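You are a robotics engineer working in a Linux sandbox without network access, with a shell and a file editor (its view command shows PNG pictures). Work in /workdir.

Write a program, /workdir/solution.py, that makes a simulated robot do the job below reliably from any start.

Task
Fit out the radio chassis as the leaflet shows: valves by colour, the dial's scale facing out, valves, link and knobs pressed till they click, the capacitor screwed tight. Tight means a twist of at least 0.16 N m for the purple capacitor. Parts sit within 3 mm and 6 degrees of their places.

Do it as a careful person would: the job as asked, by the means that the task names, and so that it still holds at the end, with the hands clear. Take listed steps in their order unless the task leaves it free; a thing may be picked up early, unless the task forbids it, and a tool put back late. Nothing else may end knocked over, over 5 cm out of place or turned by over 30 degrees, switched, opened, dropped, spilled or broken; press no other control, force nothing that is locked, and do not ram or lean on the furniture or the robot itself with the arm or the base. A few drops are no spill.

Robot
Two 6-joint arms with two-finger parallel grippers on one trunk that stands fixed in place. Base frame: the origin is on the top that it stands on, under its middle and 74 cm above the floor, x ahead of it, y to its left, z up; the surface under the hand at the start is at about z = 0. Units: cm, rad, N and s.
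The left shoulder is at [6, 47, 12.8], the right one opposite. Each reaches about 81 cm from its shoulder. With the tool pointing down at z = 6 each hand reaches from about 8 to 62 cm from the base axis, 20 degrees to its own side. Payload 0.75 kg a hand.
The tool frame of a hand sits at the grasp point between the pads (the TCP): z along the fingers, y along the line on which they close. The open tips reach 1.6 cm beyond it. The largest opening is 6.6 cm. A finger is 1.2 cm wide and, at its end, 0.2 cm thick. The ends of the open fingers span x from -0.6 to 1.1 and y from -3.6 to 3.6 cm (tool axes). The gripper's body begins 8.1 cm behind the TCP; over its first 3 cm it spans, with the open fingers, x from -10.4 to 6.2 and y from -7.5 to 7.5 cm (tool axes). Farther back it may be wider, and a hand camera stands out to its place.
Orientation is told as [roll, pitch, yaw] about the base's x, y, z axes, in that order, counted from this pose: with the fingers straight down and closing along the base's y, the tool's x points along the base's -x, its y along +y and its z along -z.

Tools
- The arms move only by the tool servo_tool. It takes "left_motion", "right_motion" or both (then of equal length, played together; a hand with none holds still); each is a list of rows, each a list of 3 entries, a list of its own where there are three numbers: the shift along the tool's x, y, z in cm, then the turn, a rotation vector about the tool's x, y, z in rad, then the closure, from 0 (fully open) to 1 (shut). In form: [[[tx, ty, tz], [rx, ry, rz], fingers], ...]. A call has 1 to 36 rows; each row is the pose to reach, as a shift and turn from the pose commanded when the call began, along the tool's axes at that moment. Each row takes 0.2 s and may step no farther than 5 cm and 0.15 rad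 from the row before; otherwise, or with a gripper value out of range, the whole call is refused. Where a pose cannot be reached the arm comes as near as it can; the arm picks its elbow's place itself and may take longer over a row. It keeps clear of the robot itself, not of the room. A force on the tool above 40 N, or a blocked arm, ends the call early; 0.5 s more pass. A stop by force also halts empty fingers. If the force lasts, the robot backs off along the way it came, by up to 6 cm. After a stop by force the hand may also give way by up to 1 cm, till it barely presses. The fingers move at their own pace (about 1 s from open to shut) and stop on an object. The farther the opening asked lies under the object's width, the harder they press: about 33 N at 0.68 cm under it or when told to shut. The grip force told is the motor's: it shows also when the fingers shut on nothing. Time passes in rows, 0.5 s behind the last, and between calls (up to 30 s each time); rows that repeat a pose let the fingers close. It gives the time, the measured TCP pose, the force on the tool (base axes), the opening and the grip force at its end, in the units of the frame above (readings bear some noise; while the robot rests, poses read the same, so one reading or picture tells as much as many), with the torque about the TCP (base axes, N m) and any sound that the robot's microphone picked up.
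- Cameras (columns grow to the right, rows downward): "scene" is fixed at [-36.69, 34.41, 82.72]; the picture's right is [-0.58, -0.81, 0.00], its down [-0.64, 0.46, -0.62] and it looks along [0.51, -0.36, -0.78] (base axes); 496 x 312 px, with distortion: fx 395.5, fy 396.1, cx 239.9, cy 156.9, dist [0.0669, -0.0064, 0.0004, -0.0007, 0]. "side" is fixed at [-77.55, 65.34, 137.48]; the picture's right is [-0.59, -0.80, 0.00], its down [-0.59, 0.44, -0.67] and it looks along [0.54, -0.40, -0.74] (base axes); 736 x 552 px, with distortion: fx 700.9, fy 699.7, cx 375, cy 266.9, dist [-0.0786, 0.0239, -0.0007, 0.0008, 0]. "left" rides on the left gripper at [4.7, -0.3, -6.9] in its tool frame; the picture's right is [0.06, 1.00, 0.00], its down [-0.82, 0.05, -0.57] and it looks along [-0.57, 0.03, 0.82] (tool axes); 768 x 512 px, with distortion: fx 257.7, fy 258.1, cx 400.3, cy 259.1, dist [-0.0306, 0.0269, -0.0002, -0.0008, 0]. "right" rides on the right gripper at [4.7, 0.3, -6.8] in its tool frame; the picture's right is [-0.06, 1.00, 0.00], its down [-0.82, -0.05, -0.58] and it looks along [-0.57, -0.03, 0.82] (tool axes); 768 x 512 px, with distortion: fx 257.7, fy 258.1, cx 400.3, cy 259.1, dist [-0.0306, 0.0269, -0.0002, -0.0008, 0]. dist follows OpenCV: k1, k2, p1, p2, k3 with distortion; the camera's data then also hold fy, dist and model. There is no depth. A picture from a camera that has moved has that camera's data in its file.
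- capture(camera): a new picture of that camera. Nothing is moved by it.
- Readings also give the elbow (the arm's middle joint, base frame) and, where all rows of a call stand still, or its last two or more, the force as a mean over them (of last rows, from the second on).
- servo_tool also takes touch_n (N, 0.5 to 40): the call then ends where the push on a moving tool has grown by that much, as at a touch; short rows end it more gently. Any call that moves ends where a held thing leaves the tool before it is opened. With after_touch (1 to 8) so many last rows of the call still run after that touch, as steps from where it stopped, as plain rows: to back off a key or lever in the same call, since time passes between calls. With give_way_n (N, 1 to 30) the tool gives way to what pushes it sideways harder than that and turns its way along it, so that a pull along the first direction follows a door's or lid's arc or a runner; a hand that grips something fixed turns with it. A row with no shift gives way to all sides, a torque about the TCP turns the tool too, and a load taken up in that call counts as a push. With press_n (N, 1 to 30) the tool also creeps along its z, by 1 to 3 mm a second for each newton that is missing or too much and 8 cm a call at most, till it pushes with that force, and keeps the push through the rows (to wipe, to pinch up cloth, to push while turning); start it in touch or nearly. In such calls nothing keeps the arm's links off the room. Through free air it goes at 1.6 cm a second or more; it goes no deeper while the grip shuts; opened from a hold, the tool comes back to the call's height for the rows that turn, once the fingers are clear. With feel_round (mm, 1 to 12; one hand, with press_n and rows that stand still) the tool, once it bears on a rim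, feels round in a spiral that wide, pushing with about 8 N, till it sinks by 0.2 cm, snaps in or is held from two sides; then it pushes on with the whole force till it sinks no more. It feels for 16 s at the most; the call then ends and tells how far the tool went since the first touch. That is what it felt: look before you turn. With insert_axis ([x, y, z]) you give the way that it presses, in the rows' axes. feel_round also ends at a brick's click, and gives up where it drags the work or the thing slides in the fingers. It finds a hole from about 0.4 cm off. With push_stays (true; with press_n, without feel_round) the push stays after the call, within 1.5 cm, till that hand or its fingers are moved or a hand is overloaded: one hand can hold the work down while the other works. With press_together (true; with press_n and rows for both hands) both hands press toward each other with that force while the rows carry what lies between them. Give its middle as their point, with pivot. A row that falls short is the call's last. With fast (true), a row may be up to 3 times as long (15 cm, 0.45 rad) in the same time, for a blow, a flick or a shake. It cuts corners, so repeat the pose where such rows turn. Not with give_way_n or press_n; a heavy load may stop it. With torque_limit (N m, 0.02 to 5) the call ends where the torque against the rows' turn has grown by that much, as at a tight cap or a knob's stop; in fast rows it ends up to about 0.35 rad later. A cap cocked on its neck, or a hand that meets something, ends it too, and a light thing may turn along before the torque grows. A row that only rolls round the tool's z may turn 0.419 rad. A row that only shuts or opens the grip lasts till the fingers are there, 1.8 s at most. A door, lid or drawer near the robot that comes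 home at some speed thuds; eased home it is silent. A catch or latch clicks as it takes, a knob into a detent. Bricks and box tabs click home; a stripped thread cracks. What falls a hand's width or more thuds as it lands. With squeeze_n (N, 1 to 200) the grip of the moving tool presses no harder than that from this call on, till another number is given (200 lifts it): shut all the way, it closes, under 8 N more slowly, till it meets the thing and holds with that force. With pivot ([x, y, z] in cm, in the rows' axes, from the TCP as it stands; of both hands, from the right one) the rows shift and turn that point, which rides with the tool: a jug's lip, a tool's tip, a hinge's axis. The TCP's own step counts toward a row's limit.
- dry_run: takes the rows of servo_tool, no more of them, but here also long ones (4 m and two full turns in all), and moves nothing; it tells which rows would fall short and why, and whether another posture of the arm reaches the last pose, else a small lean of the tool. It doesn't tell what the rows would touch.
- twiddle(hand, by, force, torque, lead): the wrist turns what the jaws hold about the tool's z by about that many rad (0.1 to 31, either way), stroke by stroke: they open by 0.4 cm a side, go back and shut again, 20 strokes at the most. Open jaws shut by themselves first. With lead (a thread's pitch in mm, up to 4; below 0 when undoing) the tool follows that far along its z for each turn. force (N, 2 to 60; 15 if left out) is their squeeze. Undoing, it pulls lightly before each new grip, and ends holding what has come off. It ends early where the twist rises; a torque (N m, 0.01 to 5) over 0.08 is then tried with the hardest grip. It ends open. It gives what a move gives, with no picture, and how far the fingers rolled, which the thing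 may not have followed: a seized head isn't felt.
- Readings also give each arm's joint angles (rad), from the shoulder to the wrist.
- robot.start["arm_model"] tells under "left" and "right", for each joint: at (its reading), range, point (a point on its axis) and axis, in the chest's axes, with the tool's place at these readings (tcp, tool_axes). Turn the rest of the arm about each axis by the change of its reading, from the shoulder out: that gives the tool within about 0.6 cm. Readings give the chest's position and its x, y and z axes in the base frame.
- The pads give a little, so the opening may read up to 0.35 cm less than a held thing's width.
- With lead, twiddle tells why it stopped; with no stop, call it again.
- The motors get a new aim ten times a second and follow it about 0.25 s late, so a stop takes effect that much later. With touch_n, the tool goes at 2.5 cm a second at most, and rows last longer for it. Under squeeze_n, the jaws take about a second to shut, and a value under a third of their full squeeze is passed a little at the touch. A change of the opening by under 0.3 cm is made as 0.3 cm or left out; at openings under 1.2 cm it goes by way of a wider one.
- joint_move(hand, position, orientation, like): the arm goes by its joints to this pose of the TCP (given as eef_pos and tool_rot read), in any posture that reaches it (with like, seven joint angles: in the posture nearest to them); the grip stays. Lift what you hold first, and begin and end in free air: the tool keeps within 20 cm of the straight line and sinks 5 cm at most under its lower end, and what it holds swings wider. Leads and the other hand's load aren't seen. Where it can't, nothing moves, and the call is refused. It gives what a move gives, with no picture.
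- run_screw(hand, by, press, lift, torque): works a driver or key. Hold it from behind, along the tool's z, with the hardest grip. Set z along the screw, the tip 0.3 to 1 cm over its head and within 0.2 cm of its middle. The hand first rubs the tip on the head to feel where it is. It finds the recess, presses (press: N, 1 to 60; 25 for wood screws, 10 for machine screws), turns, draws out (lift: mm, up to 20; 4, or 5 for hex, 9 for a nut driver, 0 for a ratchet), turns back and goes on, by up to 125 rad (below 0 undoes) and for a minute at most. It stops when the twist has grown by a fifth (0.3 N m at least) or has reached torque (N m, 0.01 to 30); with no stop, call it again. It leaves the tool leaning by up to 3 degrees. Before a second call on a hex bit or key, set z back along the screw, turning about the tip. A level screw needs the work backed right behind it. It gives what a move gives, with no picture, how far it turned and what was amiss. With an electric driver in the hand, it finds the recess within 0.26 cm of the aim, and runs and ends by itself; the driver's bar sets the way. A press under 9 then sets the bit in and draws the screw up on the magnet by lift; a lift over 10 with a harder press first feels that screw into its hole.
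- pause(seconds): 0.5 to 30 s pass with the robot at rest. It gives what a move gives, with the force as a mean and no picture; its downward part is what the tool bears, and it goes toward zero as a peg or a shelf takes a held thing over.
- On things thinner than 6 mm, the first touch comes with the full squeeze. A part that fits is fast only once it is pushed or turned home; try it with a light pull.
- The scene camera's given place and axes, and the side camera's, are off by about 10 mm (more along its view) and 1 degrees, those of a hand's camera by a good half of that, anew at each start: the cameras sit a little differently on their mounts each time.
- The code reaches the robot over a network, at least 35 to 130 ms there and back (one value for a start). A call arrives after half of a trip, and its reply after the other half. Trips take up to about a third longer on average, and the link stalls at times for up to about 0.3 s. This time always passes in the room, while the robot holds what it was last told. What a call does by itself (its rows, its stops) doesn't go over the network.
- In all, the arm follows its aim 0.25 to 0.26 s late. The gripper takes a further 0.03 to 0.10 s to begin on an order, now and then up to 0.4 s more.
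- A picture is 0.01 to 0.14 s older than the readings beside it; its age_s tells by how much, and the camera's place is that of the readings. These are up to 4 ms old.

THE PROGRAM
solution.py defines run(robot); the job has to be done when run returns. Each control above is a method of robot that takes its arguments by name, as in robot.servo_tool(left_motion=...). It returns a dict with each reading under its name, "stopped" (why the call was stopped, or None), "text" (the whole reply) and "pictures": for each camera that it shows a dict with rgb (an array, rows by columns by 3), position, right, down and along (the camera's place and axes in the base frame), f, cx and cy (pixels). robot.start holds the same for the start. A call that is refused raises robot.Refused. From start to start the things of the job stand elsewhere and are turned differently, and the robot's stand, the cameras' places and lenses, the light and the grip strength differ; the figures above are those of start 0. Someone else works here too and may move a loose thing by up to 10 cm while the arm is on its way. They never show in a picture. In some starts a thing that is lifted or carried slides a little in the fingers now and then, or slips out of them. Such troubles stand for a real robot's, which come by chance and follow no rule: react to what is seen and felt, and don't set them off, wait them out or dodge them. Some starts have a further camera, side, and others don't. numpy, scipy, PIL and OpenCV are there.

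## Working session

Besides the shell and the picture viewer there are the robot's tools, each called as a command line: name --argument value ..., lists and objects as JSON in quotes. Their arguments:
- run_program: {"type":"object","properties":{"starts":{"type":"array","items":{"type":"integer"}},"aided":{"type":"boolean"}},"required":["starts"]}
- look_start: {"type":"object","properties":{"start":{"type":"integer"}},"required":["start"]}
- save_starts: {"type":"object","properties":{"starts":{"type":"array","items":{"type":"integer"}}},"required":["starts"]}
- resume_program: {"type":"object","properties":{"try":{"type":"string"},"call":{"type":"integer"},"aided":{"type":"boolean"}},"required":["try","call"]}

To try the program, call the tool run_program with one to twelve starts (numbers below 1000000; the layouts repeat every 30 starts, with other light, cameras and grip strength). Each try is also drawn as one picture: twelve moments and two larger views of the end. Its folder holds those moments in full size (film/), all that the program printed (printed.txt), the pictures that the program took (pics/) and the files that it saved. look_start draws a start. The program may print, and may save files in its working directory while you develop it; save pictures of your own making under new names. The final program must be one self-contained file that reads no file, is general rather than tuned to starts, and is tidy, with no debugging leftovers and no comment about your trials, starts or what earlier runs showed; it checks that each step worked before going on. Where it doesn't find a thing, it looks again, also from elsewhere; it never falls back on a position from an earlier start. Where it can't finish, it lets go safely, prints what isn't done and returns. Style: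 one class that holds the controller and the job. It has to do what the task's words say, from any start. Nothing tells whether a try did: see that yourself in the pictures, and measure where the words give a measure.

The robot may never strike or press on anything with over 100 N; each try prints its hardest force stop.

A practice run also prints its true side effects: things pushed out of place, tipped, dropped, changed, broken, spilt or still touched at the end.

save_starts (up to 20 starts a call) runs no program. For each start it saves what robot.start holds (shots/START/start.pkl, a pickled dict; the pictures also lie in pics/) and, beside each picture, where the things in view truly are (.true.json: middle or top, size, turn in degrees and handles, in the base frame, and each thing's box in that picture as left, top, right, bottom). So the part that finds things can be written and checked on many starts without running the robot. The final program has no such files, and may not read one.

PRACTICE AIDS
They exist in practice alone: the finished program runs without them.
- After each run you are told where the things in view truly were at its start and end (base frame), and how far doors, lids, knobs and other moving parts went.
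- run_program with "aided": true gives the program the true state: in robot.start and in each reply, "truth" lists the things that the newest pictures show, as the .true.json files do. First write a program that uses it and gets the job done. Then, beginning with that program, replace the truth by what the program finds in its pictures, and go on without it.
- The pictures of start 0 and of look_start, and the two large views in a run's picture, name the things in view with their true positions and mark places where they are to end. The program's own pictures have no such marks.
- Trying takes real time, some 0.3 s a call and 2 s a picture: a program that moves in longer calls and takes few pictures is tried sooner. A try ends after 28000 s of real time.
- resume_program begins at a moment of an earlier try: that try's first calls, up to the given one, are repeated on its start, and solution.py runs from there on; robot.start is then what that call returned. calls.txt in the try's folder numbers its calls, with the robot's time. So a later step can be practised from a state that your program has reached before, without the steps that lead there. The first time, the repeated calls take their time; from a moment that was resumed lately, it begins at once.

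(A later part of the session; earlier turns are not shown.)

```bash
cd /workdir; ls; ls dev dev/src; wc -l dev/src/*.py; cat dev/src/1head.py
```

```text
dev
pics
runs
shots
solution.py
start0
v
dev:
__pycache__
a1.py
a2.py
a3.py
a4.py
a5.py
a6.py
a7.py
aid.py
ba0.py
ba1.py
ba2.py
ba3.pkl
ba3.py
bad.pkl
build.py
ca.py
cam.py
cl.py
close.pkl
col.py
col2.py
core.py
dat.py
ds.py
ds2.py
ds3.py
ds4.py
ds5.py
e2.py
ed.py
elev.py
fi.py
fi2.py
fr.py
fr2.py
g.npy
h.py
kin.py
lo.py
lo2.py
lo3.py
lo4.py
mont.py
ord.py
pl.py
pr.py
radio.py
rd.py
rec.py
rp.py
rv.py
se.py
sh.py
sk.py
solution_log.py
src
st.py
sta.py
t1.py
t2.py
t3.py
t4.py
t5.py
t6.py
t7.py
t8.py
t9.py
vf.py
views.pkl
vis.py
vw.py
x1.py

dev/src:
1head.py
2geo.py
3vis.py
3w_look.py
4solid.py
5arm.py
6plan.py
7see.py
8find.py
9job.py
   83 dev/src/1head.py
   55 dev/src/2geo.py
  119 dev/src/3vis.py
  202 dev/src/3w_look.py
   75 dev/src/4solid.py
  199 dev/src/5arm.py
  161 dev/src/6plan.py
  142 dev/src/7see.py
  120 dev/src/8find.py
  221 dev/src/9job.py
 1377 total
"""Fits out a radio chassis with two light arms and their hand cameras.

Lengths are in cm. Unless told otherwise, poses are 4x4 matrices in the chassis's frame: the
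origin is on the table under its middle, x points to its back, y to its left and z up. A part's
own origin is the middle of its foot.
"""
import contextlib
import functools
import itertools
import re
from collections import namedtuple
from types import SimpleNamespace

import cv2
import numpy as np
from scipy.spatial.transform import Rotation

UP = np.array([0.0, 0.0, 1.0])
DOWN = np.diag([-1.0, 1.0, -1.0])          # the tool's axes with the fingers straight down
JOINTS = [0, 1, 3, 4, 5, 6]                # the readings that belong to real joints
STIFFNESS = np.array([70, 260, 265, 45, 115, 10]) * 100.0    # of the joints, N cm / rad
OPEN = 6.6
PLAY = 1.4                                 # how much wider than a part the fingers open for it
PAD, WRIST = (0.35, 0, 0.8), (0, 0, -20)   # in the tool's axes
REACH = 59.3                               # from shoulder to wrist, a little short of a straight arm
LUMA = np.array([0.299, 0.587, 0.114])
# A finger's outline as its camera sees it (tool axes, y counted from the pad).
FINGER = np.array([[2.02, 2.89, -4.44], [0.91, 0.02, 1.65], [-0.09, -0.02, 1.55], [-3.5, 0.93, -7.51]])

DECK = 4.2
SOCKETS = {"red": (0.4, 12.4), "yellow": (0.4, 6.2), "green": (0.4, 0.0), "blue": (0.4, -6.2),
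           "white": (0.4, -12.4), "link": (6.8, -5.4)}
COILS = [(6.8, 13.0), (6.8, 6.6)]
STUD = (6.8, 0.4)
SPINDLES = [(-6.2, -3.0), (-6.2, -8.2), (-6.2, -13.4)]
SLOT = (-6.6, 8.0)
FREE_SPOTS = [(-3.3, -3.1), (-3.3, -9.3), (-3.3, 3.1)]       # on the deck, for passing a part to the other hand
VALVES = ("yellow", "green", "red", "white", "blue")        # in the order that leaves a hand the most room
# Colour steps are differences of log RGB, so that neither light nor colour cast changes them.
RING_STEPS = {"red": (-0.33, -0.95, -0.87), "yellow": (0.0, -0.17, -1.0), "green": (-0.82, -0.44, -0.73),
              "blue": (-0.96, -0.51, 0.15), "white": (0.4, 0.43, 0.55), "link": (-1.2, -1.2, -1.1)}
# Paints are log RGB too, counted from the table's wood. Shiny ones show only where they face up.
PAINTS = {"metal": (0.55, 0.85, 1.08), "brass": (0.25, 0.22, -0.3), "cream": (0.8, 1.03, 1.2),
          "purple": (-0.25, -0.15, 0.75), "black": (-1.2, -1.05, -0.9), "copper": (-0.5, -1.2, -1.6),
          "hollow": (-1.9, -2.0, -1.9), "anode": (-0.58, -0.46, -0.28), "mica": (0.3, 0.55, 0.78),
          "scale": (0.75, 0.92, 0.85), "back": (-1.15, -1.2, -1.25), "strip": (0.4, -0.35, -0.25),
          "paper": (0.85, 1.1, 1.3), "red": (0.15, -0.78, -0.87), "yellow": (0.3, 0.3, -0.55),
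          "green": (-0.7, 0.0, -0.33), "blue": (-0.85, -0.27, 0.45), "white": (0.25, 0.5, 0.7)}
SHINY = ("metal", "brass", "cream")
WOOD = np.array([4.51, 4.22, 3.91])
PROFILES = {"capacitor": [(0, 0, "metal"), (1.57, 0, "metal"), (1.6, 1.24, "purple"), (1.58, 5.52, "metal"),
                          (1.6, 5.73, "metal"), (1.41, 6.05, "metal"), (0, 6.05, None)],
            "link": [(0, 1.18, "black"), (1.24, 1.18, "black"), (1.24, 3.22, "black"), (1.04, 3.42, "black"),
                     (0, 3.42, None)],
            "shield": [(0, 0, "hollow"), (1.85, 0, "copper"), (1.87, 6.5, None), (1.6, 6.57, "hollow"), (0, 6.57, None)],
            "knob": [(0, 0, "cream"), (1.46, 0, "cream"), (1.46, 1.84, "cream"), (0.79, 2.07, "brass"), (0, 2.07, None)]}
# How a loose part is sought: by a paint, that paint's height, and the height of the part's foot on its stand.
SIGNS = {"dial": ("strip", 6.1, 0.6), "can": ("metal", 5.8, 0), "capacitor": ("purple", 3.5, 0), "knob": ("cream", 2, 0),
         "shield": ("hollow", 6, 0), "link": ("black", 2.5, 0.9),
         **{name: (name, 2.8, 0.9) for name in ("red", "yellow", "green", "blue", "white")}}
STEPS = [*(("can", place) for place in COILS), ("capacitor", STUD), *((name, SOCKETS[name]) for name in ("link", *VALVES)),
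         ("shield", SOCKETS["green"]), ("dial", SLOT), *(("knob", place) for place in SPINDLES)]
SEEN = 0.27                                # the least rating of a part that is in plain view
LEANING = np.array([[0.891, 0, 0.454, 0], [0, 1, 0, 0], [-0.454, 0, 0.891, 0], [0, 0, 0, 1]])      # the leaflet's face

# hold: where the pads take the part, above its foot; gap: the opening when it is held there;
# hover, spring and seat: the foot's height over its place, where its catch begins, and when home;
# turns: in how many ways round it may be taken and set.
Kind = namedtuple("Kind", "width length height hold gap hover spring seat turns leans")
SOME, MUCH = (0, 0.15, -0.15, 0.28, -0.28, 0.38, 0.46, -0.42), (0, -0.15, 0.2, -0.3, 0.4, -0.45, 0.55, -0.6, 0.65, 0.75)
KINDS = {"can": Kind(3.1, 3.1, 5.8, 4.2, 2.96, 9.7, None, 4.2, 4, SOME),
         "capacitor": Kind(3.2, 3.2, 6.0, 4.2, 3.08, 6.5, None, 4.8, 24, (0,)),
         "link": Kind(2.5, 2.5, 3.4, 2.6, 2.35, 6.4, 5.05, 4.5, 24, SOME),
         "red": Kind(3.0, 3.0, 8.0, 4.2, 2.7, 6.4, 5.05, 4.5, 24, SOME),
         "yellow": Kind(3.4, 3.4, 9.2, 4.2, 2.8, 6.4, 5.05, 4.5, 24, SOME),
         "green": Kind(3.0, 3.0, 7.4, 4.2, 2.7, 6.4, 5.05, 4.5, 24, SOME),
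         "blue": Kind(3.0, 3.0, 8.8, 4.2, 2.7, 6.4, 5.05, 4.5, 24, SOME),
         "white": Kind(3.4, 3.4, 9.9, 4.2, 2.8, 6.4, 5.05, 4.5, 24, SOME),
         "shield": Kind(3.8, 3.8, 6.6, 4.7, 3.69, 12.5, None, 4.4, 24, SOME),
         "dial": Kind(0.4, 12.0, 5.5, 4.1, 0.27, 7.8, None, 4.2, 1, MUCH),
         "knob": Kind(2.9, 2.9, 2.0, 1.35, 2.7, 6.4, 5.2, 4.7, 24, MUCH)}
```

```bash
cd /workdir; cat dev/src/9job.py
```

```text
    # ---- handling parts

    def checked(self, reply):
        if reply["stopped"]:
            raise Trouble(reply["stopped"])

    def take(self, plan):
        """Looks at the part from close by, comes down round it, looks again, grips it and lifts it."""
        arm, part, kind = plan.arm, plan.part, KINDS[plan.part.name]
        self.grip(arm, kind.width + PLAY)
        self.travel(arm, shifted(plan.pick @ plan.grasp, plan.lift * UP))
        for _ in range(4):
            pose, rating = relocate(self.snap(arm), part.name, plan.pick, 1.2)
            if rating < SEEN:
                raise self.lose(part)
            miss = np.linalg.norm((pose - plan.pick)[:2, 3])
            part.pose = plan.pick = pose
            if miss < 0.4:
                break
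            self.checked(self.move(arm, shifted(pose @ plan.grasp, plan.lift * UP)))
        goal = plan.pick @ plan.grasp
        self.checked(self.move(arm, shifted(goal, plan.lift * UP), shifted(goal, 0.2 * UP), stride=1, touch_n=22))
        self.settle(arm, goal, 0.1)
        if np.linalg.norm((self.where(arm) - goal)[:3, 3]) > 0.6:
            raise Trouble(f"the hand does not get down to the {part.name}")
        pose, rating = relocate(self.snap(arm), part.name, plan.pick, 0.45)
        if rating > 0.2:
            part.pose = plan.pick = pose
        self.settle(arm, plan.pick @ plan.grasp, 0.1)
        held = inverse(self.where(arm)) @ plan.pick
        self.grip(arm, 0, squeeze_n=200)
        if abs(self.gap(arm) - kind.gap) > (0.2 if part.name == "dial" else 0.5):
            raise self.lose(part)
        held[1, 3] = 0
        arm.part, arm.held, arm.taken = part, held, held
        self.checked(self.move(arm, shifted(self.where(arm), 2 * UP), stride=0.5))
        self.checked(self.move(arm, shifted(plan.pick @ plan.grasp, plan.lift * UP)))
        self.sight_held(self.snap(arm))

    def carrying(self, arm, foot, height):
        """The tool's pose that has the held part upright over foot, at a height."""
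        return shifted(foot, (height - foot[2, 3]) * UP) @ inverse(arm.held)

    def align(self, arm, foot, height):
        """Brings the held part over foot, going by what the camera shows of the part and the chassis."""
        for look in range(4):
            picture = self.snap(arm)
            self.refer(picture)
            self.sight_held(picture)
            miss = np.linalg.norm((self.where(arm) @ arm.held - foot)[:2, 3])
            self.settle(arm, self.carrying(arm, foot, height), 0.05)
            if look and miss < 0.15:
                return

    def foot_height(self, arm):
        return (self.where(arm) @ arm.held)[2, 3]

    def sink(self, arm, foot, height):
        """Lowers the held part in short steps. Tells whether it got down without being caught."""
        start = self.foot_height(arm)
        for level in np.linspace(start, height, int(abs(start - height) / 1.1) + 2)[1:]:
            self.checked(self.move(arm, self.carrying(arm, foot, level), stride=0.3, free=False))
            if self.foot_height(arm) > level + 0.35:
                return False
        return True

    def press(self, arm, foot, force):
        pose = self.carrying(arm, foot, self.foot_height(arm))
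        return self.push(arm, pose, force, (pose @ arm.held)[:3, 3])

    def seat(self, arm, foot, spring, firmly):
        """Lowers the held part onto foot and presses it home, but not hard while it seems to stand on a rim."""
        self.clicked = False
        if not self.sink(arm, foot, spring or foot[2, 3] + 0.2):
            return False
        if spring:
            for force in (8, 13, 17, 21, 25, 29):
                on_rim = force > 13 and not firmly and self.foot_height(arm) > foot[2, 3] + 0.68
                if self.clicked or on_rim or self.press(arm, foot, force)["stopped"]:
                    break
        self.press(arm, foot, 4)
        return self.clicked if spring else self.foot_height(arm) < foot[2, 3] + 0.45

    def slot_in(self, arm, foot):
        """Lets the dial's near end into its post first and draws it up to that post's back, then levels it."""
        near = np.sign(self.shoulder(arm)[1] - foot[1, 3])
        loose, snug, level = (foot @ frame((0, near * shift, 0), spin((-tilt * near, 0, 0)))
                              for shift, tilt in ((-0.3, 0.16), (0.2, 0.16), (0.22, 0)))
        self.settle(arm, self.carrying(arm, loose, 8.6))
        if not self.sink(arm, loose, 6.9):
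            return False
        self.settle(arm, self.carrying(arm, snug, 6.9), 0.1, 2)
        self.checked(self.move(arm, self.carrying(arm, level, 5.9), self.carrying(arm, foot, 5.4),
                               self.carrying(arm, foot, 4.4), stride=0.2, free=False))
        for force in (8, 4):
            self.press(arm, foot, force)
        return self.foot_height(arm) < 5.0

    def roll(self, arm, angles, end, force=0, **options):
        """Turns the wrist alone, with the other joints at angles and pressing down with force."""
        turns = np.linspace(self.joints(arm)[5], end, int(abs(end - self.joints(arm)[5]) / 0.14) + 2)[1:]
        if not force:
            return self.play(arm, [np.r_[angles[:5], turn] for turn in turns])
        load = self.load(arm, angles, -force * UP, np.array([*STUD, DECK]))
        aim = angles + load + np.clip(load / 0.003, -1, 1) * self.slack(arm, angles)[0]
        return self.command(arm, [np.r_[aim[:5], turn] for turn in turns], **options)

    def screw(self, arm):
        """Runs the capacitor down with a light grip, then tightens it in small steps with the hardest."""
        kind, here = KINDS["capacitor"], self.where(arm)
        angles = self.angles_for(arm, tool((*STUD, here[2, 3]), heading(here)), self.joints(arm))
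        clockwise = -np.sign(self.forward(arm, angles)[1][5, 5])

        def regrip(turn, squeeze):
            self.rest(arm)
            self.grip(arm, kind.width + PLAY)
            self.roll(arm, angles, turn)
            self.settle(arm, self.true_pose(arm, np.r_[angles[:5], turn]))
            self.grip(arm, 0, squeeze_n=squeeze)
            if abs(self.gap(arm) - kind.gap) > 0.4:
                raise Lost("the capacitor is not in the fingers")

        for _ in range(9):
            if self.roll(arm, angles, 2.8 * clockwise, 4, torque_limit=0.1)["stopped"]:
                regrip(-0.5 * clockwise, 200)
                twists = []
                while len(twists) < 16 and max(twists, default=0) < 0.36:
                    reply = self.command(arm, [self.joints(arm) + arm.lead + (0, 0, 0, 0, 0, 0.03 * clockwise)])
                    twists.append(reply[arm.hand + "_moment"][2])
                if max(twists) >= 0.36 or np.mean(twists[-4:]) > 0.24:
                    self.rest(arm)
                    return
            regrip(-2.8 * clockwise, 10)
        raise Trouble("the capacitor does not tighten")

    def release(self, arm, foot):
        """Opens the fingers and rises clear of the part, which stays at foot."""
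        part, kind = arm.part, KINDS[arm.part.name]
        self.grip(arm, kind.width + PLAY)
        part.pose, arm.part = foot, None
        self.rise(arm, kind.height - kind.hold + 3)

    def rise(self, arm, by):
        here = self.where(arm)
        self.move(arm, shifted(here, min(by, self.headroom(arm, here) + 1) * UP), stride=1)

    def put(self, plan):
        """Brings the held part to its seat, feeling round for the way in if it is caught."""
        arm, part = plan.arm, plan.part
        spring = KINDS[part.name].spring if plan.final else None
        self.travel(arm, self.carrying(arm, plan.seat, plan.hover + 0.6))
        for attempt, shift in enumerate([0, 0, *(0.25 * np.exp(2.4j * np.arange(5)))]):
            foot = shifted(plan.seat, (shift.real, shift.imag, 0))
            self.align(arm, foot, plan.hover)
            if self.slot_in(arm, foot) if part.name == "dial" else self.seat(arm, foot, spring, attempt % 3 == 1):
                break
            self.checked(self.move(arm, self.carrying(arm, foot, plan.hover), stride=0.5))
        else:
            raise Trouble(f"the {part.name} does not go in")
        rest = plan.seat
        if part.name == "capacitor" and plan.final:
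            self.screw(arm)
            rest = shifted(rest, -0.4 * UP)
        self.release(arm, rest)
        part.fitted = plan.final and self.is_home(arm, part) and (self.clicked or not spring)

    def let_go(self, plan):
        """Frees a hand after trouble: what it still holds is set down where it came from."""
        arm = plan.arm
        if arm.part is not None and self.gap(arm) > 0.6 * KINDS[arm.part.name].gap and arm.closure == 1:
            self.travel(arm, self.carrying(arm, plan.pick, plan.pick[2, 3] + plan.lift))
            self.sink(arm, plan.pick, plan.pick[2, 3])
            self.release(arm, plan.pick)
        else:
            if arm.part is not None:
                self.lose(arm.part)
            arm.part = None
            self.grip(arm, KINDS[plan.part.name].width + PLAY)
            self.rise(arm, 5)

    # ---- the job

    def fit(self, name, place):
        """Puts a part of a kind into its place, trying again after trouble."""
        troubles = []
        while len(troubles) < 6:
            plan = None
            try:
                plan = self.choose(name, upright(*place, KINDS[name].seat))
                self.take(plan)
                self.put(plan)
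                if plan.part.fitted:
                    return
                if plan.final:
                    raise Trouble(f"the {name} is not home")
            except Trouble as trouble:
                troubles.append(trouble)
                if plan is not None:
                    plan.arm.setbacks.append(self.where(plan.arm))
                    self.let_go(plan)
                self.look_around(name, plan, len(troubles))
        raise troubles[-1]

    def work(self):
        steps = list(STEPS)
        try:
            self.get_ready()
            while steps:
                self.fit(*steps[0])
                del steps[0]
        except (Trouble, self.robot.Refused) as trouble:
            print(f"Stopped: {trouble}. Not fitted: {', '.join(name for name, _ in steps)}.")
        else:
            print("The chassis is fitted out.")
        for arm in self.arms.values():
            with contextlib.suppress(Trouble, self.robot.Refused):
                self.park(arm)


def run(robot):
    RadioFitter(robot).work()
```

```bash
cd /workdir; cat dev/src/2geo.py dev/src/4solid.py dev/src/5arm.py
```

```text
class Trouble(Exception):
    """A step did not work."""


class Lost(Trouble):
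    """A part is not where it was thought to be."""


def frame(place=(0, 0, 0), axes=np.eye(3)):
    pose = np.eye(4)
    pose[:3, :3], pose[:3, 3] = axes, place
    return pose


def spin(vector):
    return cv2.Rodrigues(np.asarray(vector, float))[0]


def step(six):
    return frame(six[:3], spin(six[3:]))


def six(pose):
    return np.r_[pose[:3, 3], Rotation.from_matrix(pose[:3, :3]).as_rotvec()]


def inverse(pose):
    return frame(-pose[:3, 3] @ pose[:3, :3], pose[:3, :3].T)


def apply(pose, points):
    return np.asarray(points, float) @ pose[:3, :3].T + pose[:3, 3]


def shifted(pose, shift):
    return frame(shift) @ pose


def upright(x, y, z, yaw=0.0):
    return frame((x, y, z), spin((0, 0, yaw)))


def tool(place, yaw=0.0, lean=0.0):
    """A tool pose. With a positive lean the fingers point ahead and the camera is on the low side."""
    return frame(place, spin((0, 0, yaw)) @ spin((0, -lean, 0)) @ DOWN)


def heading(pose):
    return np.arctan2(-pose[0, 1], pose[1, 1])


def grid(*axes):
    return np.stack(np.meshgrid(*axes, indexing="ij"), -1).reshape(-1, len(axes))


# A block with its foot at pose; its upright edges are rounded by radius, and all edges by bevel.
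Solid = namedtuple("Solid", "pose size radius bevel", defaults=(0.0, 0.0))


def block(x, y, size):
    return Solid(upright(x, y, 0), size)


def post(x, y, width, height):
    return Solid(upright(x, y, 0), (width, width, height), width / 2)


def part_solid(name, pose):
    kind = KINDS[name]
    return Solid(pose, (kind.width, kind.length, kind.height), kind.width / 2 * (kind.turns > 4), 1.45 * (name in VALVES))


def chassis_solids():
    return [block(0, 0, (19, 32, DECK + 0.2)), block(6.8, -12, (4.6, 6.4, 9.2)), post(*STUD, 1.2, 5.8),
            *(post(*place, 3.2, 5.65) for place in SOCKETS.values()), *(post(*place, 2.4, 9.0) for place in COILS),
            *(post(*place, 1.2, 5.8) for place in SPINDLES),
            *(block(SLOT[0], SLOT[1] + end, (1.3, 1.4, 7.0)) for end in (-5.9, 5.9))]


def distances(points, solids):
    """For each set of points (sets, points, 3), its least distance to each solid; negative inside."""
    least = np.full((len(points), len(solids)), 9.0)
    low, high = points.min(1), points.max(1)
    for k, (pose, size, radius, bevel) in enumerate(solids):
        middle, half = apply(pose, size[2] / 2 * UP), np.array(size) / 2
        span = abs(pose[:3, :3]) @ half + 2.5
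        near = ((low < middle + span) & (high > middle - span)).all(1)
        out = abs((points[near] - middle) @ pose[:3, :3]) - half + (radius, radius, bevel)
        plan = np.hypot(*np.maximum(out[..., :2], 0).T).T + np.minimum(out[..., :2].max(-1), 0) - radius + bevel
        gaps = np.hypot(np.maximum(plan, 0), np.maximum(out[..., 2], 0)) + np.minimum(np.maximum(plan, out[..., 2]), 0)
        least[near, k] = gaps.min(1) - bevel
    return least


def hand_points(gap):
    """Points on the gripper's surface, in the tool's axes."""
    points = []
    for back, side in itertools.product((0, 0.7, 1.5, 2.4, 3.4, 4.5, 5.7, 7, 8.3), (1, -1)):
        outer = gap / 2 + min(0.25 + 0.42 * back, 2.8)
        across = np.linspace(-0.2 - 0.36 * back, 0.95 + 0.22 * back, 3)
        points += [(x, side * y, 1.6 - back) for x in across for y in (outer, gap / 2)]
    around = np.arange(8) * np.pi / 4
    return np.vstack([points, grid((-2.4, 0, 2.4), np.linspace(-7.5, 7.5, 9), (-8.1,)),
                      grid(np.linspace(-10.4, -4, 4), (-2.5, 0, 2.5), (-8.1,)), grid((-10.4,), (-2.5, 2.5), (-11,)),
                      *(grid((x,), (-2.1, 0, 2.1), (z,)) for x, z in ((4.7, -6.9), (6.4, -5.7), (7.7, -7.6))),
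                      *(np.c_[4.5 * np.cos(around), 4.5 * np.sin(around), np.full(8, z)] for z in (-13, -18, -23))])


def part_points(name):
    """Points on a part's surface, in its own axes."""
    kind = KINDS[name]
    if kind.turns > 4:
        plan = circle((0, 0, 0), kind.width / 2, 8)[:, :3]
    else:
        plan = grid((-kind.width / 2, kind.width / 2), np.linspace(-0.5, 0.5, 2 + int(kind.length / 1.6)) * kind.length, [0])
    return np.vstack([plan + share * kind.height * UP for share in (0, 0.5, 1)])


def attitude(pose, shoulder):
    """A tool pose as its place, its fingers' tilt, and its yaw from the line that leads out from the shoulder."""
    tilt = np.cross(-UP, pose[:3, 2]) / np.sinc(np.arccos(np.clip(-pose[2, 2], -1, 1)) / np.pi)
    ahead, out = (spin(-tilt) @ pose[:3, :3] @ DOWN)[:, 0], pose[:3, 3] - shoulder
    return np.r_[pose[:3, 3], tilt[:2], np.angle(complex(*ahead[:2]) / complex(*out[:2]))]


def from_attitude(values, shoulder):
    yaw = values[5] + np.arctan2(values[1] - shoulder[1], values[0] - shoulder[0])
    return frame(values[:3], spin((*values[3:5], 0)) @ spin((0, 0, yaw)) @ DOWN)


class RadioFitter:
    def __init__(self, robot):
        self.robot = robot
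        self.state = robot.start
        self.base = frame((-20, 0, 0))      # the robot's base; set when the chassis is found
        self.arms = {hand: self.new_arm(hand) for hand in ("right", "left")}
        self.parts = []                     # each with name, pose and fitted
        self.fixtures = {}                  # solids that were found by looking
        self.clicked = False

    # ---- the arms' model

    def new_arm(self, hand):
        start = self.robot.start
        model, chest = start["arm_model"][hand], np.array(start["chest position"])
        axes = np.array(model["axis"])[JOINTS]
        left, _, right = np.linalg.svd(np.array(model["tool_axes"]).T)
        arm = SimpleNamespace(hand=hand, side=1 if hand == "left" else -1, at=np.array(model["at"])[JOINTS],
                              axes=axes / np.linalg.norm(axes, axis=1, keepdims=True),
                              points=np.array(model["point"])[JOINTS] + chest,
                              limits=np.array(model["range"])[JOINTS],
                              tcp=frame(np.array(model["tcp"]) + chest, left @ right),
                              errors=np.zeros(12), camera_shift=np.zeros(6), sightings=[], setbacks=[],
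                              local=np.eye(4), lead=np.zeros(6), closure=0.0, parked=False, part=None, held=None, taken=None)
        arm.mount = inverse(self.read_pose(arm)) @ develop(start["pictures"][hand]).told
        return arm

    def read_pose(self, arm):
        axes = Rotation.from_euler("xyz", self.state[arm.hand + "_tool_rot"]).as_matrix() @ DOWN
        return frame(self.state[arm.hand + "_eef_pos"], axes)

    def joints(self, arm):
        """Joint angles that give the pose as read, which is told more finely than they are."""
        return self.solve(arm, self.read_pose(arm), np.array(self.state[arm.hand + "_joint angles"])[JOINTS])

    def forward(self, arm, angles):
        """The tool's pose in the base frame, its Jacobian, and the joints' places."""
        pose, axes, points = np.eye(4), [], []
        for axis, point, angle in zip(arm.axes, arm.points, angles - arm.at):
            axes.append(pose[:3, :3] @ axis)
            points.append(apply(pose, point))
            turn = spin(axis * angle)
            pose = pose @ frame(point - turn @ point, turn)
        pose, axes, points = pose @ arm.tcp, np.array(axes), np.array(points)
        return pose, np.r_[np.cross(axes, pose[:3, 3] - points).T, axes.T], points

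    def solve(self, arm, goal, angles):
        """Joint angles for a pose in the base frame, or None."""
        for _ in range(25):
            pose, jacobian, _ = self.forward(arm, angles)
            miss = np.r_[goal[:3, 3] - pose[:3, 3], cv2.Rodrigues(goal[:3, :3] @ pose[:3, :3].T)[0].ravel()]
            change = np.linalg.lstsq(jacobian, miss, rcond=1e-5)[0]
            angles = angles + change / max(1, abs(change).max() / 0.5)
            if abs(change).max() < 2e-4:
                return angles
        return None

    def bend(self, arm, angles, errors):
        """How far the true joints lie from their readings: a fixed offset and a sag under gravity."""
        _, jacobian, points = self.forward(arm, angles)
        lever = np.cross(points[5] - points, -UP) * jacobian[3:].T / 30
        return errors[:6] + lever.sum(1) * np.array([0, errors[6], errors[7], 0, errors[8], 0])

    def true_pose(self, arm, angles, errors=None):
        errors = arm.errors if errors is None else errors
        bent = self.forward(arm, angles + self.bend(arm, angles, errors))[0]
        return arm.local @ shifted(self.base @ bent, errors[9:])

    def where(self, arm):
        return self.true_pose(arm, self.joints(arm))

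    def shoulder(self, arm):
        return apply(self.base, arm.points[1]) + arm.errors[9:]

    def angles_for(self, arm, goal, near=None):
        """The joint readings at which the tool truly is at goal, or None if it is out of reach."""
        goal = inverse(self.base) @ shifted(inverse(arm.local) @ goal, -arm.errors[9:])
        if near is None:
            out = goal[:2, 3] - arm.points[0][:2]
            swing = np.arctan2(out[1], out[0]) * arm.axes[0][2]
            roll = swing - heading(goal) * arm.axes[0][2]
            near = np.array([swing, 0.2, 1.4, 0, 1.5, (roll + np.pi) % (2 * np.pi) - np.pi])
        angles = self.solve(arm, goal, near)
        if angles is None:
            return None
        angles = angles - self.bend(arm, angles, arm.errors)
        return angles if ((angles > arm.limits[:, 0] + 0.03) & (angles < arm.limits[:, 1] - 0.03)).all() else None

    # ---- moving

    def call(self, name, **arguments):
        reply = getattr(self.robot, name)(**arguments)
        if "left_eef_pos" in reply:
            self.state = reply
        for sound in re.findall("snap|pop", str(reply.get("heard"))):
            self.clicked = sound == "snap"
        return reply

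    def gap(self, arm):
        return self.state[arm.hand + "_finger_gap"]

    def slack(self, arm, angles):
        """How far a joint's command must lead it to overcome friction, and to bear the arm's weight."""
        points = self.forward(arm, angles)[2]
        out = np.linalg.norm((points[5] - points[1])[:2]) - 30
        return (np.array([2.5, 9.3 + 0.28 * out, 8.7, 3.5, 3.5, 3.0]) * 1e-3,
                np.array([0, -9 - 0.55 * out, -7, 0, -1.5, 0]) * 1e-3)

    def command(self, arm, aims, **options):
        """Sends the joints' aims, row by row, as poses of the tool."""
        before = self.joints(arm)
        origin = previous = self.forward(arm, before + arm.lead + self.slack(arm, before)[1])[0]
        rows = []
        for aim in aims:
            pose = self.forward(arm, aim + self.slack(arm, aim)[1])[0]
            way = six(inverse(previous) @ pose)
            parts = int(max(np.linalg.norm(way[:3]) / 4.3, np.linalg.norm(way[3:]) / 0.145)) + 1
            rows += [previous @ step(way * (k + 1) / parts) for k in range(parts)]
            previous = pose
        while rows:
            count = next((k for k, pose in enumerate(rows[:36])
                          if np.linalg.norm(six(inverse(origin) @ pose)[3:]) > 2.8), 36)
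            batch, rows = rows[:count], rows[count:]
            motion = [[way[:3].tolist(), way[3:].tolist(), arm.closure]
                      for way in (six(inverse(origin) @ pose) for pose in batch)]
            reply = self.call("servo_tool", **{arm.hand + "_motion": motion}, **options)
            origin = batch[-1]
            if reply["stopped"]:
                arm.lead = -self.slack(arm, self.joints(arm))[1]
                return reply
        arm.lead = aims[-1] - self.joints(arm)
        return reply

    def play(self, arm, path, free=True, **options):
        """Follows joint angles, leading each joint that has to move by its friction."""
        last = self.joints(arm)
        sense, aims = np.clip(arm.lead / self.slack(arm, last)[0], -1, 1), []
        for angles in path:
            moving = abs(angles - last) > 8e-4
            sense, last = np.where(moving, np.sign(angles - last), sense), np.where(moving, angles, last)
            band = self.slack(arm, last)[0]
            aims.append(last + sense * band)
        reply = self.command(arm, aims, **options)
        if free:
            arm.lead = np.clip(arm.lead, -band, band)
        return reply

    def push(self, arm, pose, force, at):
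        """Presses down on a point with the tool at pose, by winding up the soft joints."""
        angles = self.angles_for(arm, pose, self.joints(arm))
        load = self.load(arm, angles, -force * UP, at)
        aim = angles + load + np.clip(load / 0.003, -1, 1) * self.slack(arm, angles)[0]
        return self.command(arm, [(self.joints(arm) + arm.lead + aim) / 2, aim])

    def rest(self, arm):
        """Takes the load off the joints without moving the tool."""
        angles = self.joints(arm)
        return self.command(arm, [angles + arm.lead / 2, angles + 0.4 * np.clip(arm.lead, -0.01, 0.01)])

    def load(self, arm, angles, force, at):
        """How far the joints must be led for the tool to exert a force at a point."""
        pose, jacobian, _ = self.forward(arm, angles)
        lever = at - self.true_pose(arm, angles)[:3, 3]
        return np.r_[force, np.cross(lever, force)] @ jacobian / STIFFNESS

    def straight(self, arm, start, goal, angles, stride):
        way = np.r_[goal[:3, 3] - start[:3, 3], six(goal @ inverse(start))[3:]]
        count = int(max(np.linalg.norm(way[:3]) / stride, np.linalg.norm(way[3:]) / 0.1)) + 1
        path = []
        for share in np.arange(1, count + 1) / count:
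            pose = frame(start[:3, 3] + share * way[:3], spin(share * way[3:]) @ start[:3, :3])
            angles = self.angles_for(arm, pose, angles)
            if angles is None:
                raise Trouble("the way is out of reach")
            path.append(angles)
        return path

    def move(self, arm, *goals, stride=1.5, **options):
        """Goes through the goals on straight lines."""
        start, path = self.where(arm), [self.joints(arm)]
        for goal in goals:
            path += self.straight(arm, start, goal, path[-1], stride)
            start = goal
        return self.play(arm, path[1:], **options)

    def settle(self, arm, goal, within=0.07, tries=4):
        for _ in range(tries):
            miss = six(inverse(goal) @ self.where(arm))
            if np.linalg.norm(miss[:2]) < within and abs(miss[2]) < 2 * within and abs(miss[3:]).max() < within / 6:
                return
            self.move(arm, goal)

    def grip(self, arm, gap, **options):
        arm.closure = float(np.clip(1 - gap / OPEN, 0, 1))
        aim = self.joints(arm) + arm.lead
        stopped = self.call("servo_tool", **{arm.hand + "_motion": [[[0, 0, 0], [0, 0, 0], arm.closure]] * 2},
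                            **options)["stopped"]
        arm.lead = -self.slack(arm, aim)[1] if stopped else aim - self.joints(arm)
```

```bash
cd /workdir; cat dev/src/6plan.py dev/src/7see.py
```

```text
    # ---- planning

    def solids(self, without=None):
        """All that a hand must keep clear of."""
        x, y = self.base[:2, 3]
        own = [post(x, y, 10.6, 6.5), post(x, y, 7.6, 13), Solid(frame((x, y, 10), spin((0, -0.35, 0))), (5, 5, 50), 2.5)]
        for arm in self.arms.values():
            own += [post(*self.shoulder(arm)[:2], 20, 2), post(*self.shoulder(arm)[:2], 13, 16)]
        return [Solid(upright(0, 0, -9), (300, 300, 9)), *chassis_solids(), *own, *self.fixtures.values(),
                *(part_solid(part.name, part.pose) for part in self.parts if part is not without)]

    def headroom(self, arm, pose):
        """How far the tool can rise before the arm is stretched out; negative if it is out of reach."""
        out = apply(pose, WRIST) - self.shoulder(arm)
        return np.sqrt(max(REACH ** 2 - out[0] ** 2 - out[1] ** 2, 0)) - out[2]

    def route(self, arm, start, goal, angles, body, solids):
        """Joint angles for a way up, across and down that is as low as the things around allow, or None."""
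        shoulder = self.shoulder(arm)
        first, last = attitude(start, shoulder), attitude(goal, shoulder)
        count = int(max(np.linalg.norm((last - first)[:3]) / 2.5, abs(last - first)[3:].max() / 0.11)) + 2
        stages = np.linspace(first, last, count)
        out = stages[:, :2] - shoulder[:2]
        radius = np.linalg.norm(out, axis=1, keepdims=True)
        stages[:, :2] = shoulder[:2] + out * np.maximum(1, min(radius[0], radius[-1]) / radius)
        level = [from_attitude(stage, shoulder) for stage in stages]
        room = np.array([self.headroom(arm, pose) for pose in level])
        points, best = np.array([apply(pose, body) for pose in level]), (0.4, None)
        for height in np.arange(stages[:, 2].min(), 32, 1.5):
            rises = np.maximum(np.minimum(height - stages[:, 2], room), 0)
            clear = distances(points + rises[:, None, None] * UP, solids).min()
            if clear > best[0] + 0.05:
                best = (clear, rises)
            if clear > 1.6:
                break
        if best[1] is None:
            return None
        poses = [shifted(pose, rise * UP) for pose, rise in zip(level, best[1])]
        poses, path = [start, poses[0], *poses, poses[-1], goal], [angles]
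        try:
            for here, there in zip(poses, poses[1:]):
                path += self.straight(arm, here, there, path[-1], 3)
        except Trouble:
            return None
        return path[1:]

    def passes(self, arm, path):
        """Asks the robot whether it can follow a path without meeting itself."""
        origin = inverse(self.read_pose(arm))
        ways = [six(origin @ self.forward(arm, angles)[0]) for angles in path[::-1][::len(path) // 30 + 1][::-1]]
        motion = [[way[:3].tolist(), way[3:].tolist(), arm.closure] for way in ways]
        return "every row is in reach" in self.call("dry_run", **{arm.hand + "_motion": motion})

    def body(self, arm):
        points = hand_points(self.gap(arm))
        return points if arm.part is None else np.vstack([points, apply(arm.held, part_points(arm.part.name))])

    def travel(self, arm, goal):
        """Takes the hand, with what it holds, over everything to goal."""
        arm.local, arm.parked = np.eye(4), False
        path = self.route(arm, self.where(arm), goal, self.joints(arm), self.body(arm), self.solids(arm.part))
        if path is None:
            raise Trouble("there is no free way")
        stopped = self.play(arm, path)["stopped"]
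        if stopped or np.linalg.norm((self.where(arm) - goal)[:3, 3]) > 1.5:
            raise Trouble(stopped or "the arm did not get there")

    def park(self, arm):
        if not arm.parked:
            self.travel(arm, self.base @ tool((24, arm.side * 44, 24)))
            arm.parked = True

    def make_room(self, arm):
        self.park(self.arms["left" if arm.hand == "right" else "right"])

    def grasps(self, name):
        """The tool's poses in a part's axes at which it can be held, each with its cost."""
        kind = KINDS[name]
        pad = inverse(frame(np.multiply(PAD, (name != "capacitor", 1, 1))))
        for lean, yaw in itertools.product(kind.leans, (np.pi / 2, -np.pi / 2) if name == "dial" else (0,)):
            cost = abs(lean) * (6 if lean < 0 and name != "knob" else 1.5) + 4 * lean ** 2
            yield cost, tool((0, -np.sign(yaw), kind.hold), yaw, lean) @ pad

    def stations(self, arm, name, pose, grasp, rise, solids, seated):
        """The ways round in which a hand can come down on a part at pose, each with its cost."""
        kind, found = KINDS[name], []
        turned = [pose @ upright(0, 0, 0, 2 * np.pi * k / kind.turns) for k in range(kind.turns)]
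        turned = [each for each in turned if self.headroom(arm, each @ grasp) > rise]
        if not turned:
            return []
        body = hand_points(kind.width + PLAY)
        swept = np.vstack([apply(grasp, body) + lift * UP for lift in np.arange(0, rise, 2.5)])
        for each, clear in zip(turned, distances(np.array([apply(each, swept) for each in turned]), solids)):
            angles = self.angles_for(arm, each @ grasp) if clear.min() > 0.25 else None
            if angles is not None and abs(angles[5]) < 2.85:
                stretch = np.linalg.norm(apply(each @ grasp, WRIST) + rise * UP - self.shoulder(arm))
                cost = (3 * np.maximum(1.5 - clear[1:], 0) ** 2).sum() + (max(stretch - 53, 0) / 4) ** 2
                cost += 0.5 * abs(angles[3]) + 0.1 * abs(angles[5])
                for setback in arm.setbacks:
                    cost += 3 * np.exp(-((six(inverse(setback) @ each @ grasp) / np.repeat((8, 0.4), 3)) ** 2).sum())
                if seated:
                    cost += 2 * max(1 - self.marks_in_view(arm, shifted(each @ grasp, (kind.hover - kind.seat) * UP), kind.gap) / 90, 0)
                found.append(SimpleNamespace(cost=cost, pose=each, angles=angles, failures=0))
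        return found

    def plans(self, part, seat, hover):
        """The ways for one hand to bring a part to a seat, cheapest first."""
        kind, others, plans = KINDS[part.name], self.solids(part), []
        lift = max(kind.height - kind.hold + 3, 5)
        for arm, (cost, grasp) in itertools.product(self.arms.values(), self.grasps(part.name)):
            if plans and cost > min(plan.cost for plan in plans) + 3:
                continue
            picks = self.stations(arm, part.name, part.pose, grasp, lift, others, False)
            places = picks and self.stations(arm, part.name, seat, grasp, max(hover - seat[2, 3], lift), others, True)
            plans += [SimpleNamespace(cost=cost + pick.cost + place.cost, arm=arm, part=part, grasp=grasp, lift=lift,
                                      pick=pick, place=place, hover=hover, final=True)
                      for pick, place in itertools.product(picks, places)]
        return sorted(plans, key=lambda plan: plan.cost)

    def feasible(self, plan):
        """Tries a plan's whole way in thought, and marks the end of it that fails."""
        arm, part, grasp, seat = plan.arm, plan.part, plan.grasp, plan.place.pose
        if plan.pick.failures > 2 or plan.place.failures > 2:
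            return False
        self.make_room(arm)
        above = shifted(plan.pick.pose @ grasp, plan.lift * UP)
        hand = hand_points(KINDS[part.name].width + PLAY)
        there = self.route(arm, self.where(arm), above, self.joints(arm), hand, self.solids())
        if there is None or not self.passes(arm, there + [plan.pick.angles]):
            plan.pick.failures += 3
            return False
        laden = np.vstack([hand, apply(inverse(grasp), part_points(part.name))])
        over = shifted(seat @ grasp, (plan.hover - seat[2, 3]) * UP)
        back = self.route(arm, above, over, there[-1], laden, self.solids(part))
        plan.pick.failures += 1
        plan.place.failures += 1
        return back is not None and self.passes(arm, there + back + [plan.place.angles])

    def choose(self, name, seat):
        """The best plan for a loose part of a kind: straight to the seat, or to the deck for the other hand."""
        kind = KINDS[name]
        parts = [part for part in self.parts if part.name == name and not part.fitted]
        if not parts:
            raise Lost(f"no {name} is in sight")
        plans = [plan for part in parts for plan in self.plans(part, seat, kind.hover)]
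        if name in ("can", "capacitor") and all(plan.cost > 3 for plan in plans):
            for part, place in itertools.product(parts, FREE_SPOTS):
                spot = upright(*place, DECK)
                if all(np.linalg.norm((other.pose - spot)[:2, 3]) > 5 for other in self.parts):
                    onward = self.plans(SimpleNamespace(name=name, pose=spot), seat, kind.hover)
                    for plan in onward and self.plans(part, spot, DECK + 2.8):
                        plan.cost, plan.final = plan.cost + onward[0].cost + 1.5, False
                        plans.append(plan)
        for plan in sorted(plans, key=lambda plan: plan.cost):
            if self.feasible(plan):
                plan.pick, plan.seat = plan.pick.pose, plan.place.pose
                return plan
        for part in parts:
            self.lose(part)
        raise Lost(f"no hand can bring the {name} to its place")

    # ---- seeing

    def snap(self, arm):
        """A picture from the hand's camera, with that camera's pose as the arm's model gives it."""
        picture = develop(self.call("capture", camera=arm.hand)["pictures"][arm.hand])
        near = self.joints(arm)
        picture.angles = self.solve(arm, picture.told @ inverse(arm.mount), near)
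        picture.arm, picture.gap = arm, self.gap(arm)
        picture.whole = picture.clear
        self.aim(picture)
        arm.picture = picture
        return picture

    def camera(self, arm):
        return arm.mount @ step(arm.camera_shift)

    def finger_mask(self, picture, gap):
        """Which pixels of a hand's picture the fingers leave free."""
        free = picture.whole.copy()
        for side in (1, -1):
            corners = np.vstack([FINGER, [[-3.5, 12, -7.5], [2.6, 12, -5.5]]]) + (0, gap / 2, 0)
            outline = pixels(picture, apply(inverse(self.camera(picture.arm)), corners * (1, side, 1))).astype(np.int32)
            cv2.fillPoly(free, [outline], 0)
            cv2.polylines(free, [outline], True, 0, 5)
        return free

    def aim(self, picture):
        picture.pose = self.true_pose(picture.arm, picture.angles) @ self.camera(picture.arm)
        picture.clear = self.finger_mask(picture, picture.gap)

    def marks_in_view(self, arm, pose, gap):
        """How many points of the chassis's outline the camera would see with the tool at pose."""
        camera = pose @ self.camera(arm)
        at = pixels(arm.picture, apply(inverse(camera), chassis_outline(camera[:3, 3])[:, :3]))
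        return int(sample(self.finger_mask(arm.picture, gap), at).sum())

    def sight_chassis(self, picture, slack=1.0):
        """Corrects the picture's pose by the chassis's rings, and keeps it for the arm's calibration."""
        guess = picture.pose
        pivot = picture.pose @ inverse(self.camera(picture.arm))
        fit = fit_outline(picture, chassis_outline, lambda v: inverse(pivot @ step(v) @ inverse(pivot) @ guess),
                          slack * np.array([0.15, 0.15, 0.15, 0.006, 0.006, 0.006]),
                          (6, 4, 3, 2, 2) if slack < 2 else (14, 10, 6, 4, 3, 2, 2))
        if fit.hits < 25 or fit.share < 0.2:
            return False
        picture.pose = pivot @ step(fit.values) @ inverse(pivot) @ guess
        wobble = np.diag(np.array([0.05, 0.05, 0.05, 0.002, 0.002, 0.002]) ** 2)
        doubt = np.linalg.inv(fit.information + np.diag([1, 1, 1, 400, 400, 400]) * 0.1) + wobble
        picture.arm.sightings.append((picture.angles, picture.pose, np.linalg.cholesky(np.linalg.inv(doubt)).T))
        picture.fit = fit
        return True

    def calibrate(self, arm, rounds=3):
        """Fits the arm's errors to all its sightings of the chassis."""
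        back = inverse(self.camera(arm))
        spread = np.array([0.02, 0.012, 0.012, 0.04, 0.03, 0.07, 0.004, 0.004, 0.004, 0.6, 0.6, 0.15])

        def misses(errors):
            return np.array([weight @ six(inverse(pose @ back) @ self.true_pose(arm, angles, errors))
                             for angles, pose, weight in arm.sightings])

        miss = misses(arm.errors)
        slopes = np.stack([misses(arm.errors + 0.01 * e) - miss for e in np.diag(spread)], -1) * 100
        for _ in range(rounds):
            change = np.zeros(12)
            for _ in range(8):
                trust = (1 + ((miss + slopes @ change) ** 2).sum(1) / 30) ** -0.5
                rows, wanted = (slopes * trust[:, None, None]).reshape(-1, 12), (miss * trust[:, None]).ravel()
                change = -np.linalg.solve(rows.T @ rows + np.eye(12), rows.T @ wanted + arm.errors / spread)
            arm.errors = arm.errors + change * spread
            miss = misses(arm.errors)
        return np.linalg.norm(miss, axis=1)

    def calibrate_camera(self, arm, pictures):
        """Finds the camera's true place on the hand from the outline of the open fingers."""
        mean = SimpleNamespace(**vars(pictures[0]))
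        mean.rgb, mean.clear = np.mean([picture.rgb for picture in pictures], 0), mean.whole
        rows = finger_outline(mean.gap)
        shifts = grid(np.arange(-1.6, 1.7, 0.1), np.arange(-1.6, 1.7, 0.1), np.arange(-2.4, 2.5, 0.15))
        points = apply(inverse(arm.mount), rows[:, :3])
        inward = np.cross(rows[:, 3:6] @ arm.mount[:3, :3], points)
        inward *= 0.1 / np.linalg.norm(inward, axis=1, keepdims=True)
        logs = np.log(mean.rgb @ LUMA + 8).astype(np.float32)
        inside, outside = (sample(logs, pixels(mean, points + k * inward - shifts[:, None])) for k in (1, -1))
        first = np.r_[shifts[np.minimum(outside - inside, 0.8).sum(1).argmax()], 0, 0, 0]
        fit = fit_outline(mean, lambda eye: rows, lambda v: inverse(arm.mount @ step(first + v)),
                          [0.5, 0.5, 0.5, 0.005, 0.005, 0.005])
        if fit.share < 0.5:
            raise Trouble("the fingers are not seen")
        arm.camera_shift = first + fit.values

    def find_chassis(self, picture):
        """Searches the picture for the row of coloured rings; gives how the chassis lies from its guess."""
        rows = np.vstack([circle((*place, DECK), 2.35, 10, RING_STEPS[name]) for name, place in SOCKETS.items()])
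        inward = 0.45 * np.cross(UP, rows[:, 3:6])
        logs, places = np.log(picture.rgb + 8), grid(np.arange(-12, 12, 0.5), np.arange(-18, 18, 0.5), [0])
        best = (0, None)
        for yaw, rise in itertools.product(np.arange(-0.24, 0.25, 0.04), (-1, 0, 1)):
            turned = upright(0, 0, rise, yaw)
            inner, outer = (pixels(picture, apply(inverse(picture.pose), apply(turned, rows[:, :3] + k * inward)
                                                  + places[:, None])) for k in (1, -1))
            miss = np.linalg.norm(sample(logs, inner) - sample(logs, outer) - rows[:, 6:9], axis=2)
            match = np.clip(0.7 - miss / np.linalg.norm(rows[:, 6:9], axis=1), 0, 1) * sample(picture.clear, inner)
            score = np.sqrt(match.reshape(len(places), len(SOCKETS), -1).mean(2)).mean(1)
            if score.max() > best[0]:
                best = (score.max(), shifted(turned, places[score.argmax()]))
        return best[1] if best[0] > 0.3 else None

    def learn_arm(self, arm, first):
        """Looks at the chassis from several sides, to learn where it stands and how the arm errs."""
        self.make_room(arm)
        side, pictures = arm.side, [develop(self.robot.start["pictures"][arm.hand])]
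        pictures[0].whole, pictures[0].gap = pictures[0].clear, self.robot.start[arm.hand + "_finger_gap"]
        for x, y in ((18, 12), (24, 20), (14, 4), (26, 6)):
            self.travel(arm, self.base @ tool((x, side * y, 23), 0, -0.25))
            pictures.append(self.snap(arm))
            found = self.find_chassis(pictures[-1])
            if found is not None:
                break
        else:
            raise Trouble("the chassis is not found")
        if first:
            self.base = inverse(frame(found[:3, 3] * (1, 1, 0))) @ self.base
            found = frame(found[:3, 3] * UP, found[:3, :3])
            self.aim(pictures[-1])
        pictures[-1].pose = inverse(found) @ pictures[-1].pose
        self.sight_chassis(pictures[-1], 10)
        self.calibrate_camera(arm, pictures)
        self.calibrate(arm)
        middle = self.base[1, 3]
        for x, y, z, yaw, lean in ((-3, 16, 17, -0.7, -0.1), (2, 5, 16, 0.6, -0.2), (-2, 3, 14, 0, 0.1),
                                   (3, 12, 22, -1.2, -0.1), (-1, 22, 19, -0.3, -0.35)):
            self.travel(arm, tool((x, side * y + middle * (0.6 if side * middle > 0 else 0), z), side * yaw, lean))
            pictures.append(self.snap(arm))
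            if self.sight_chassis(pictures[-1], 5):
                self.calibrate(arm)
        self.calibrate_camera(arm, pictures)
        if len(arm.sightings) < 3:
            raise Trouble("the chassis is seen too seldom to calibrate the arm")
        self.calibrate(arm)
        return pictures[1:]
```

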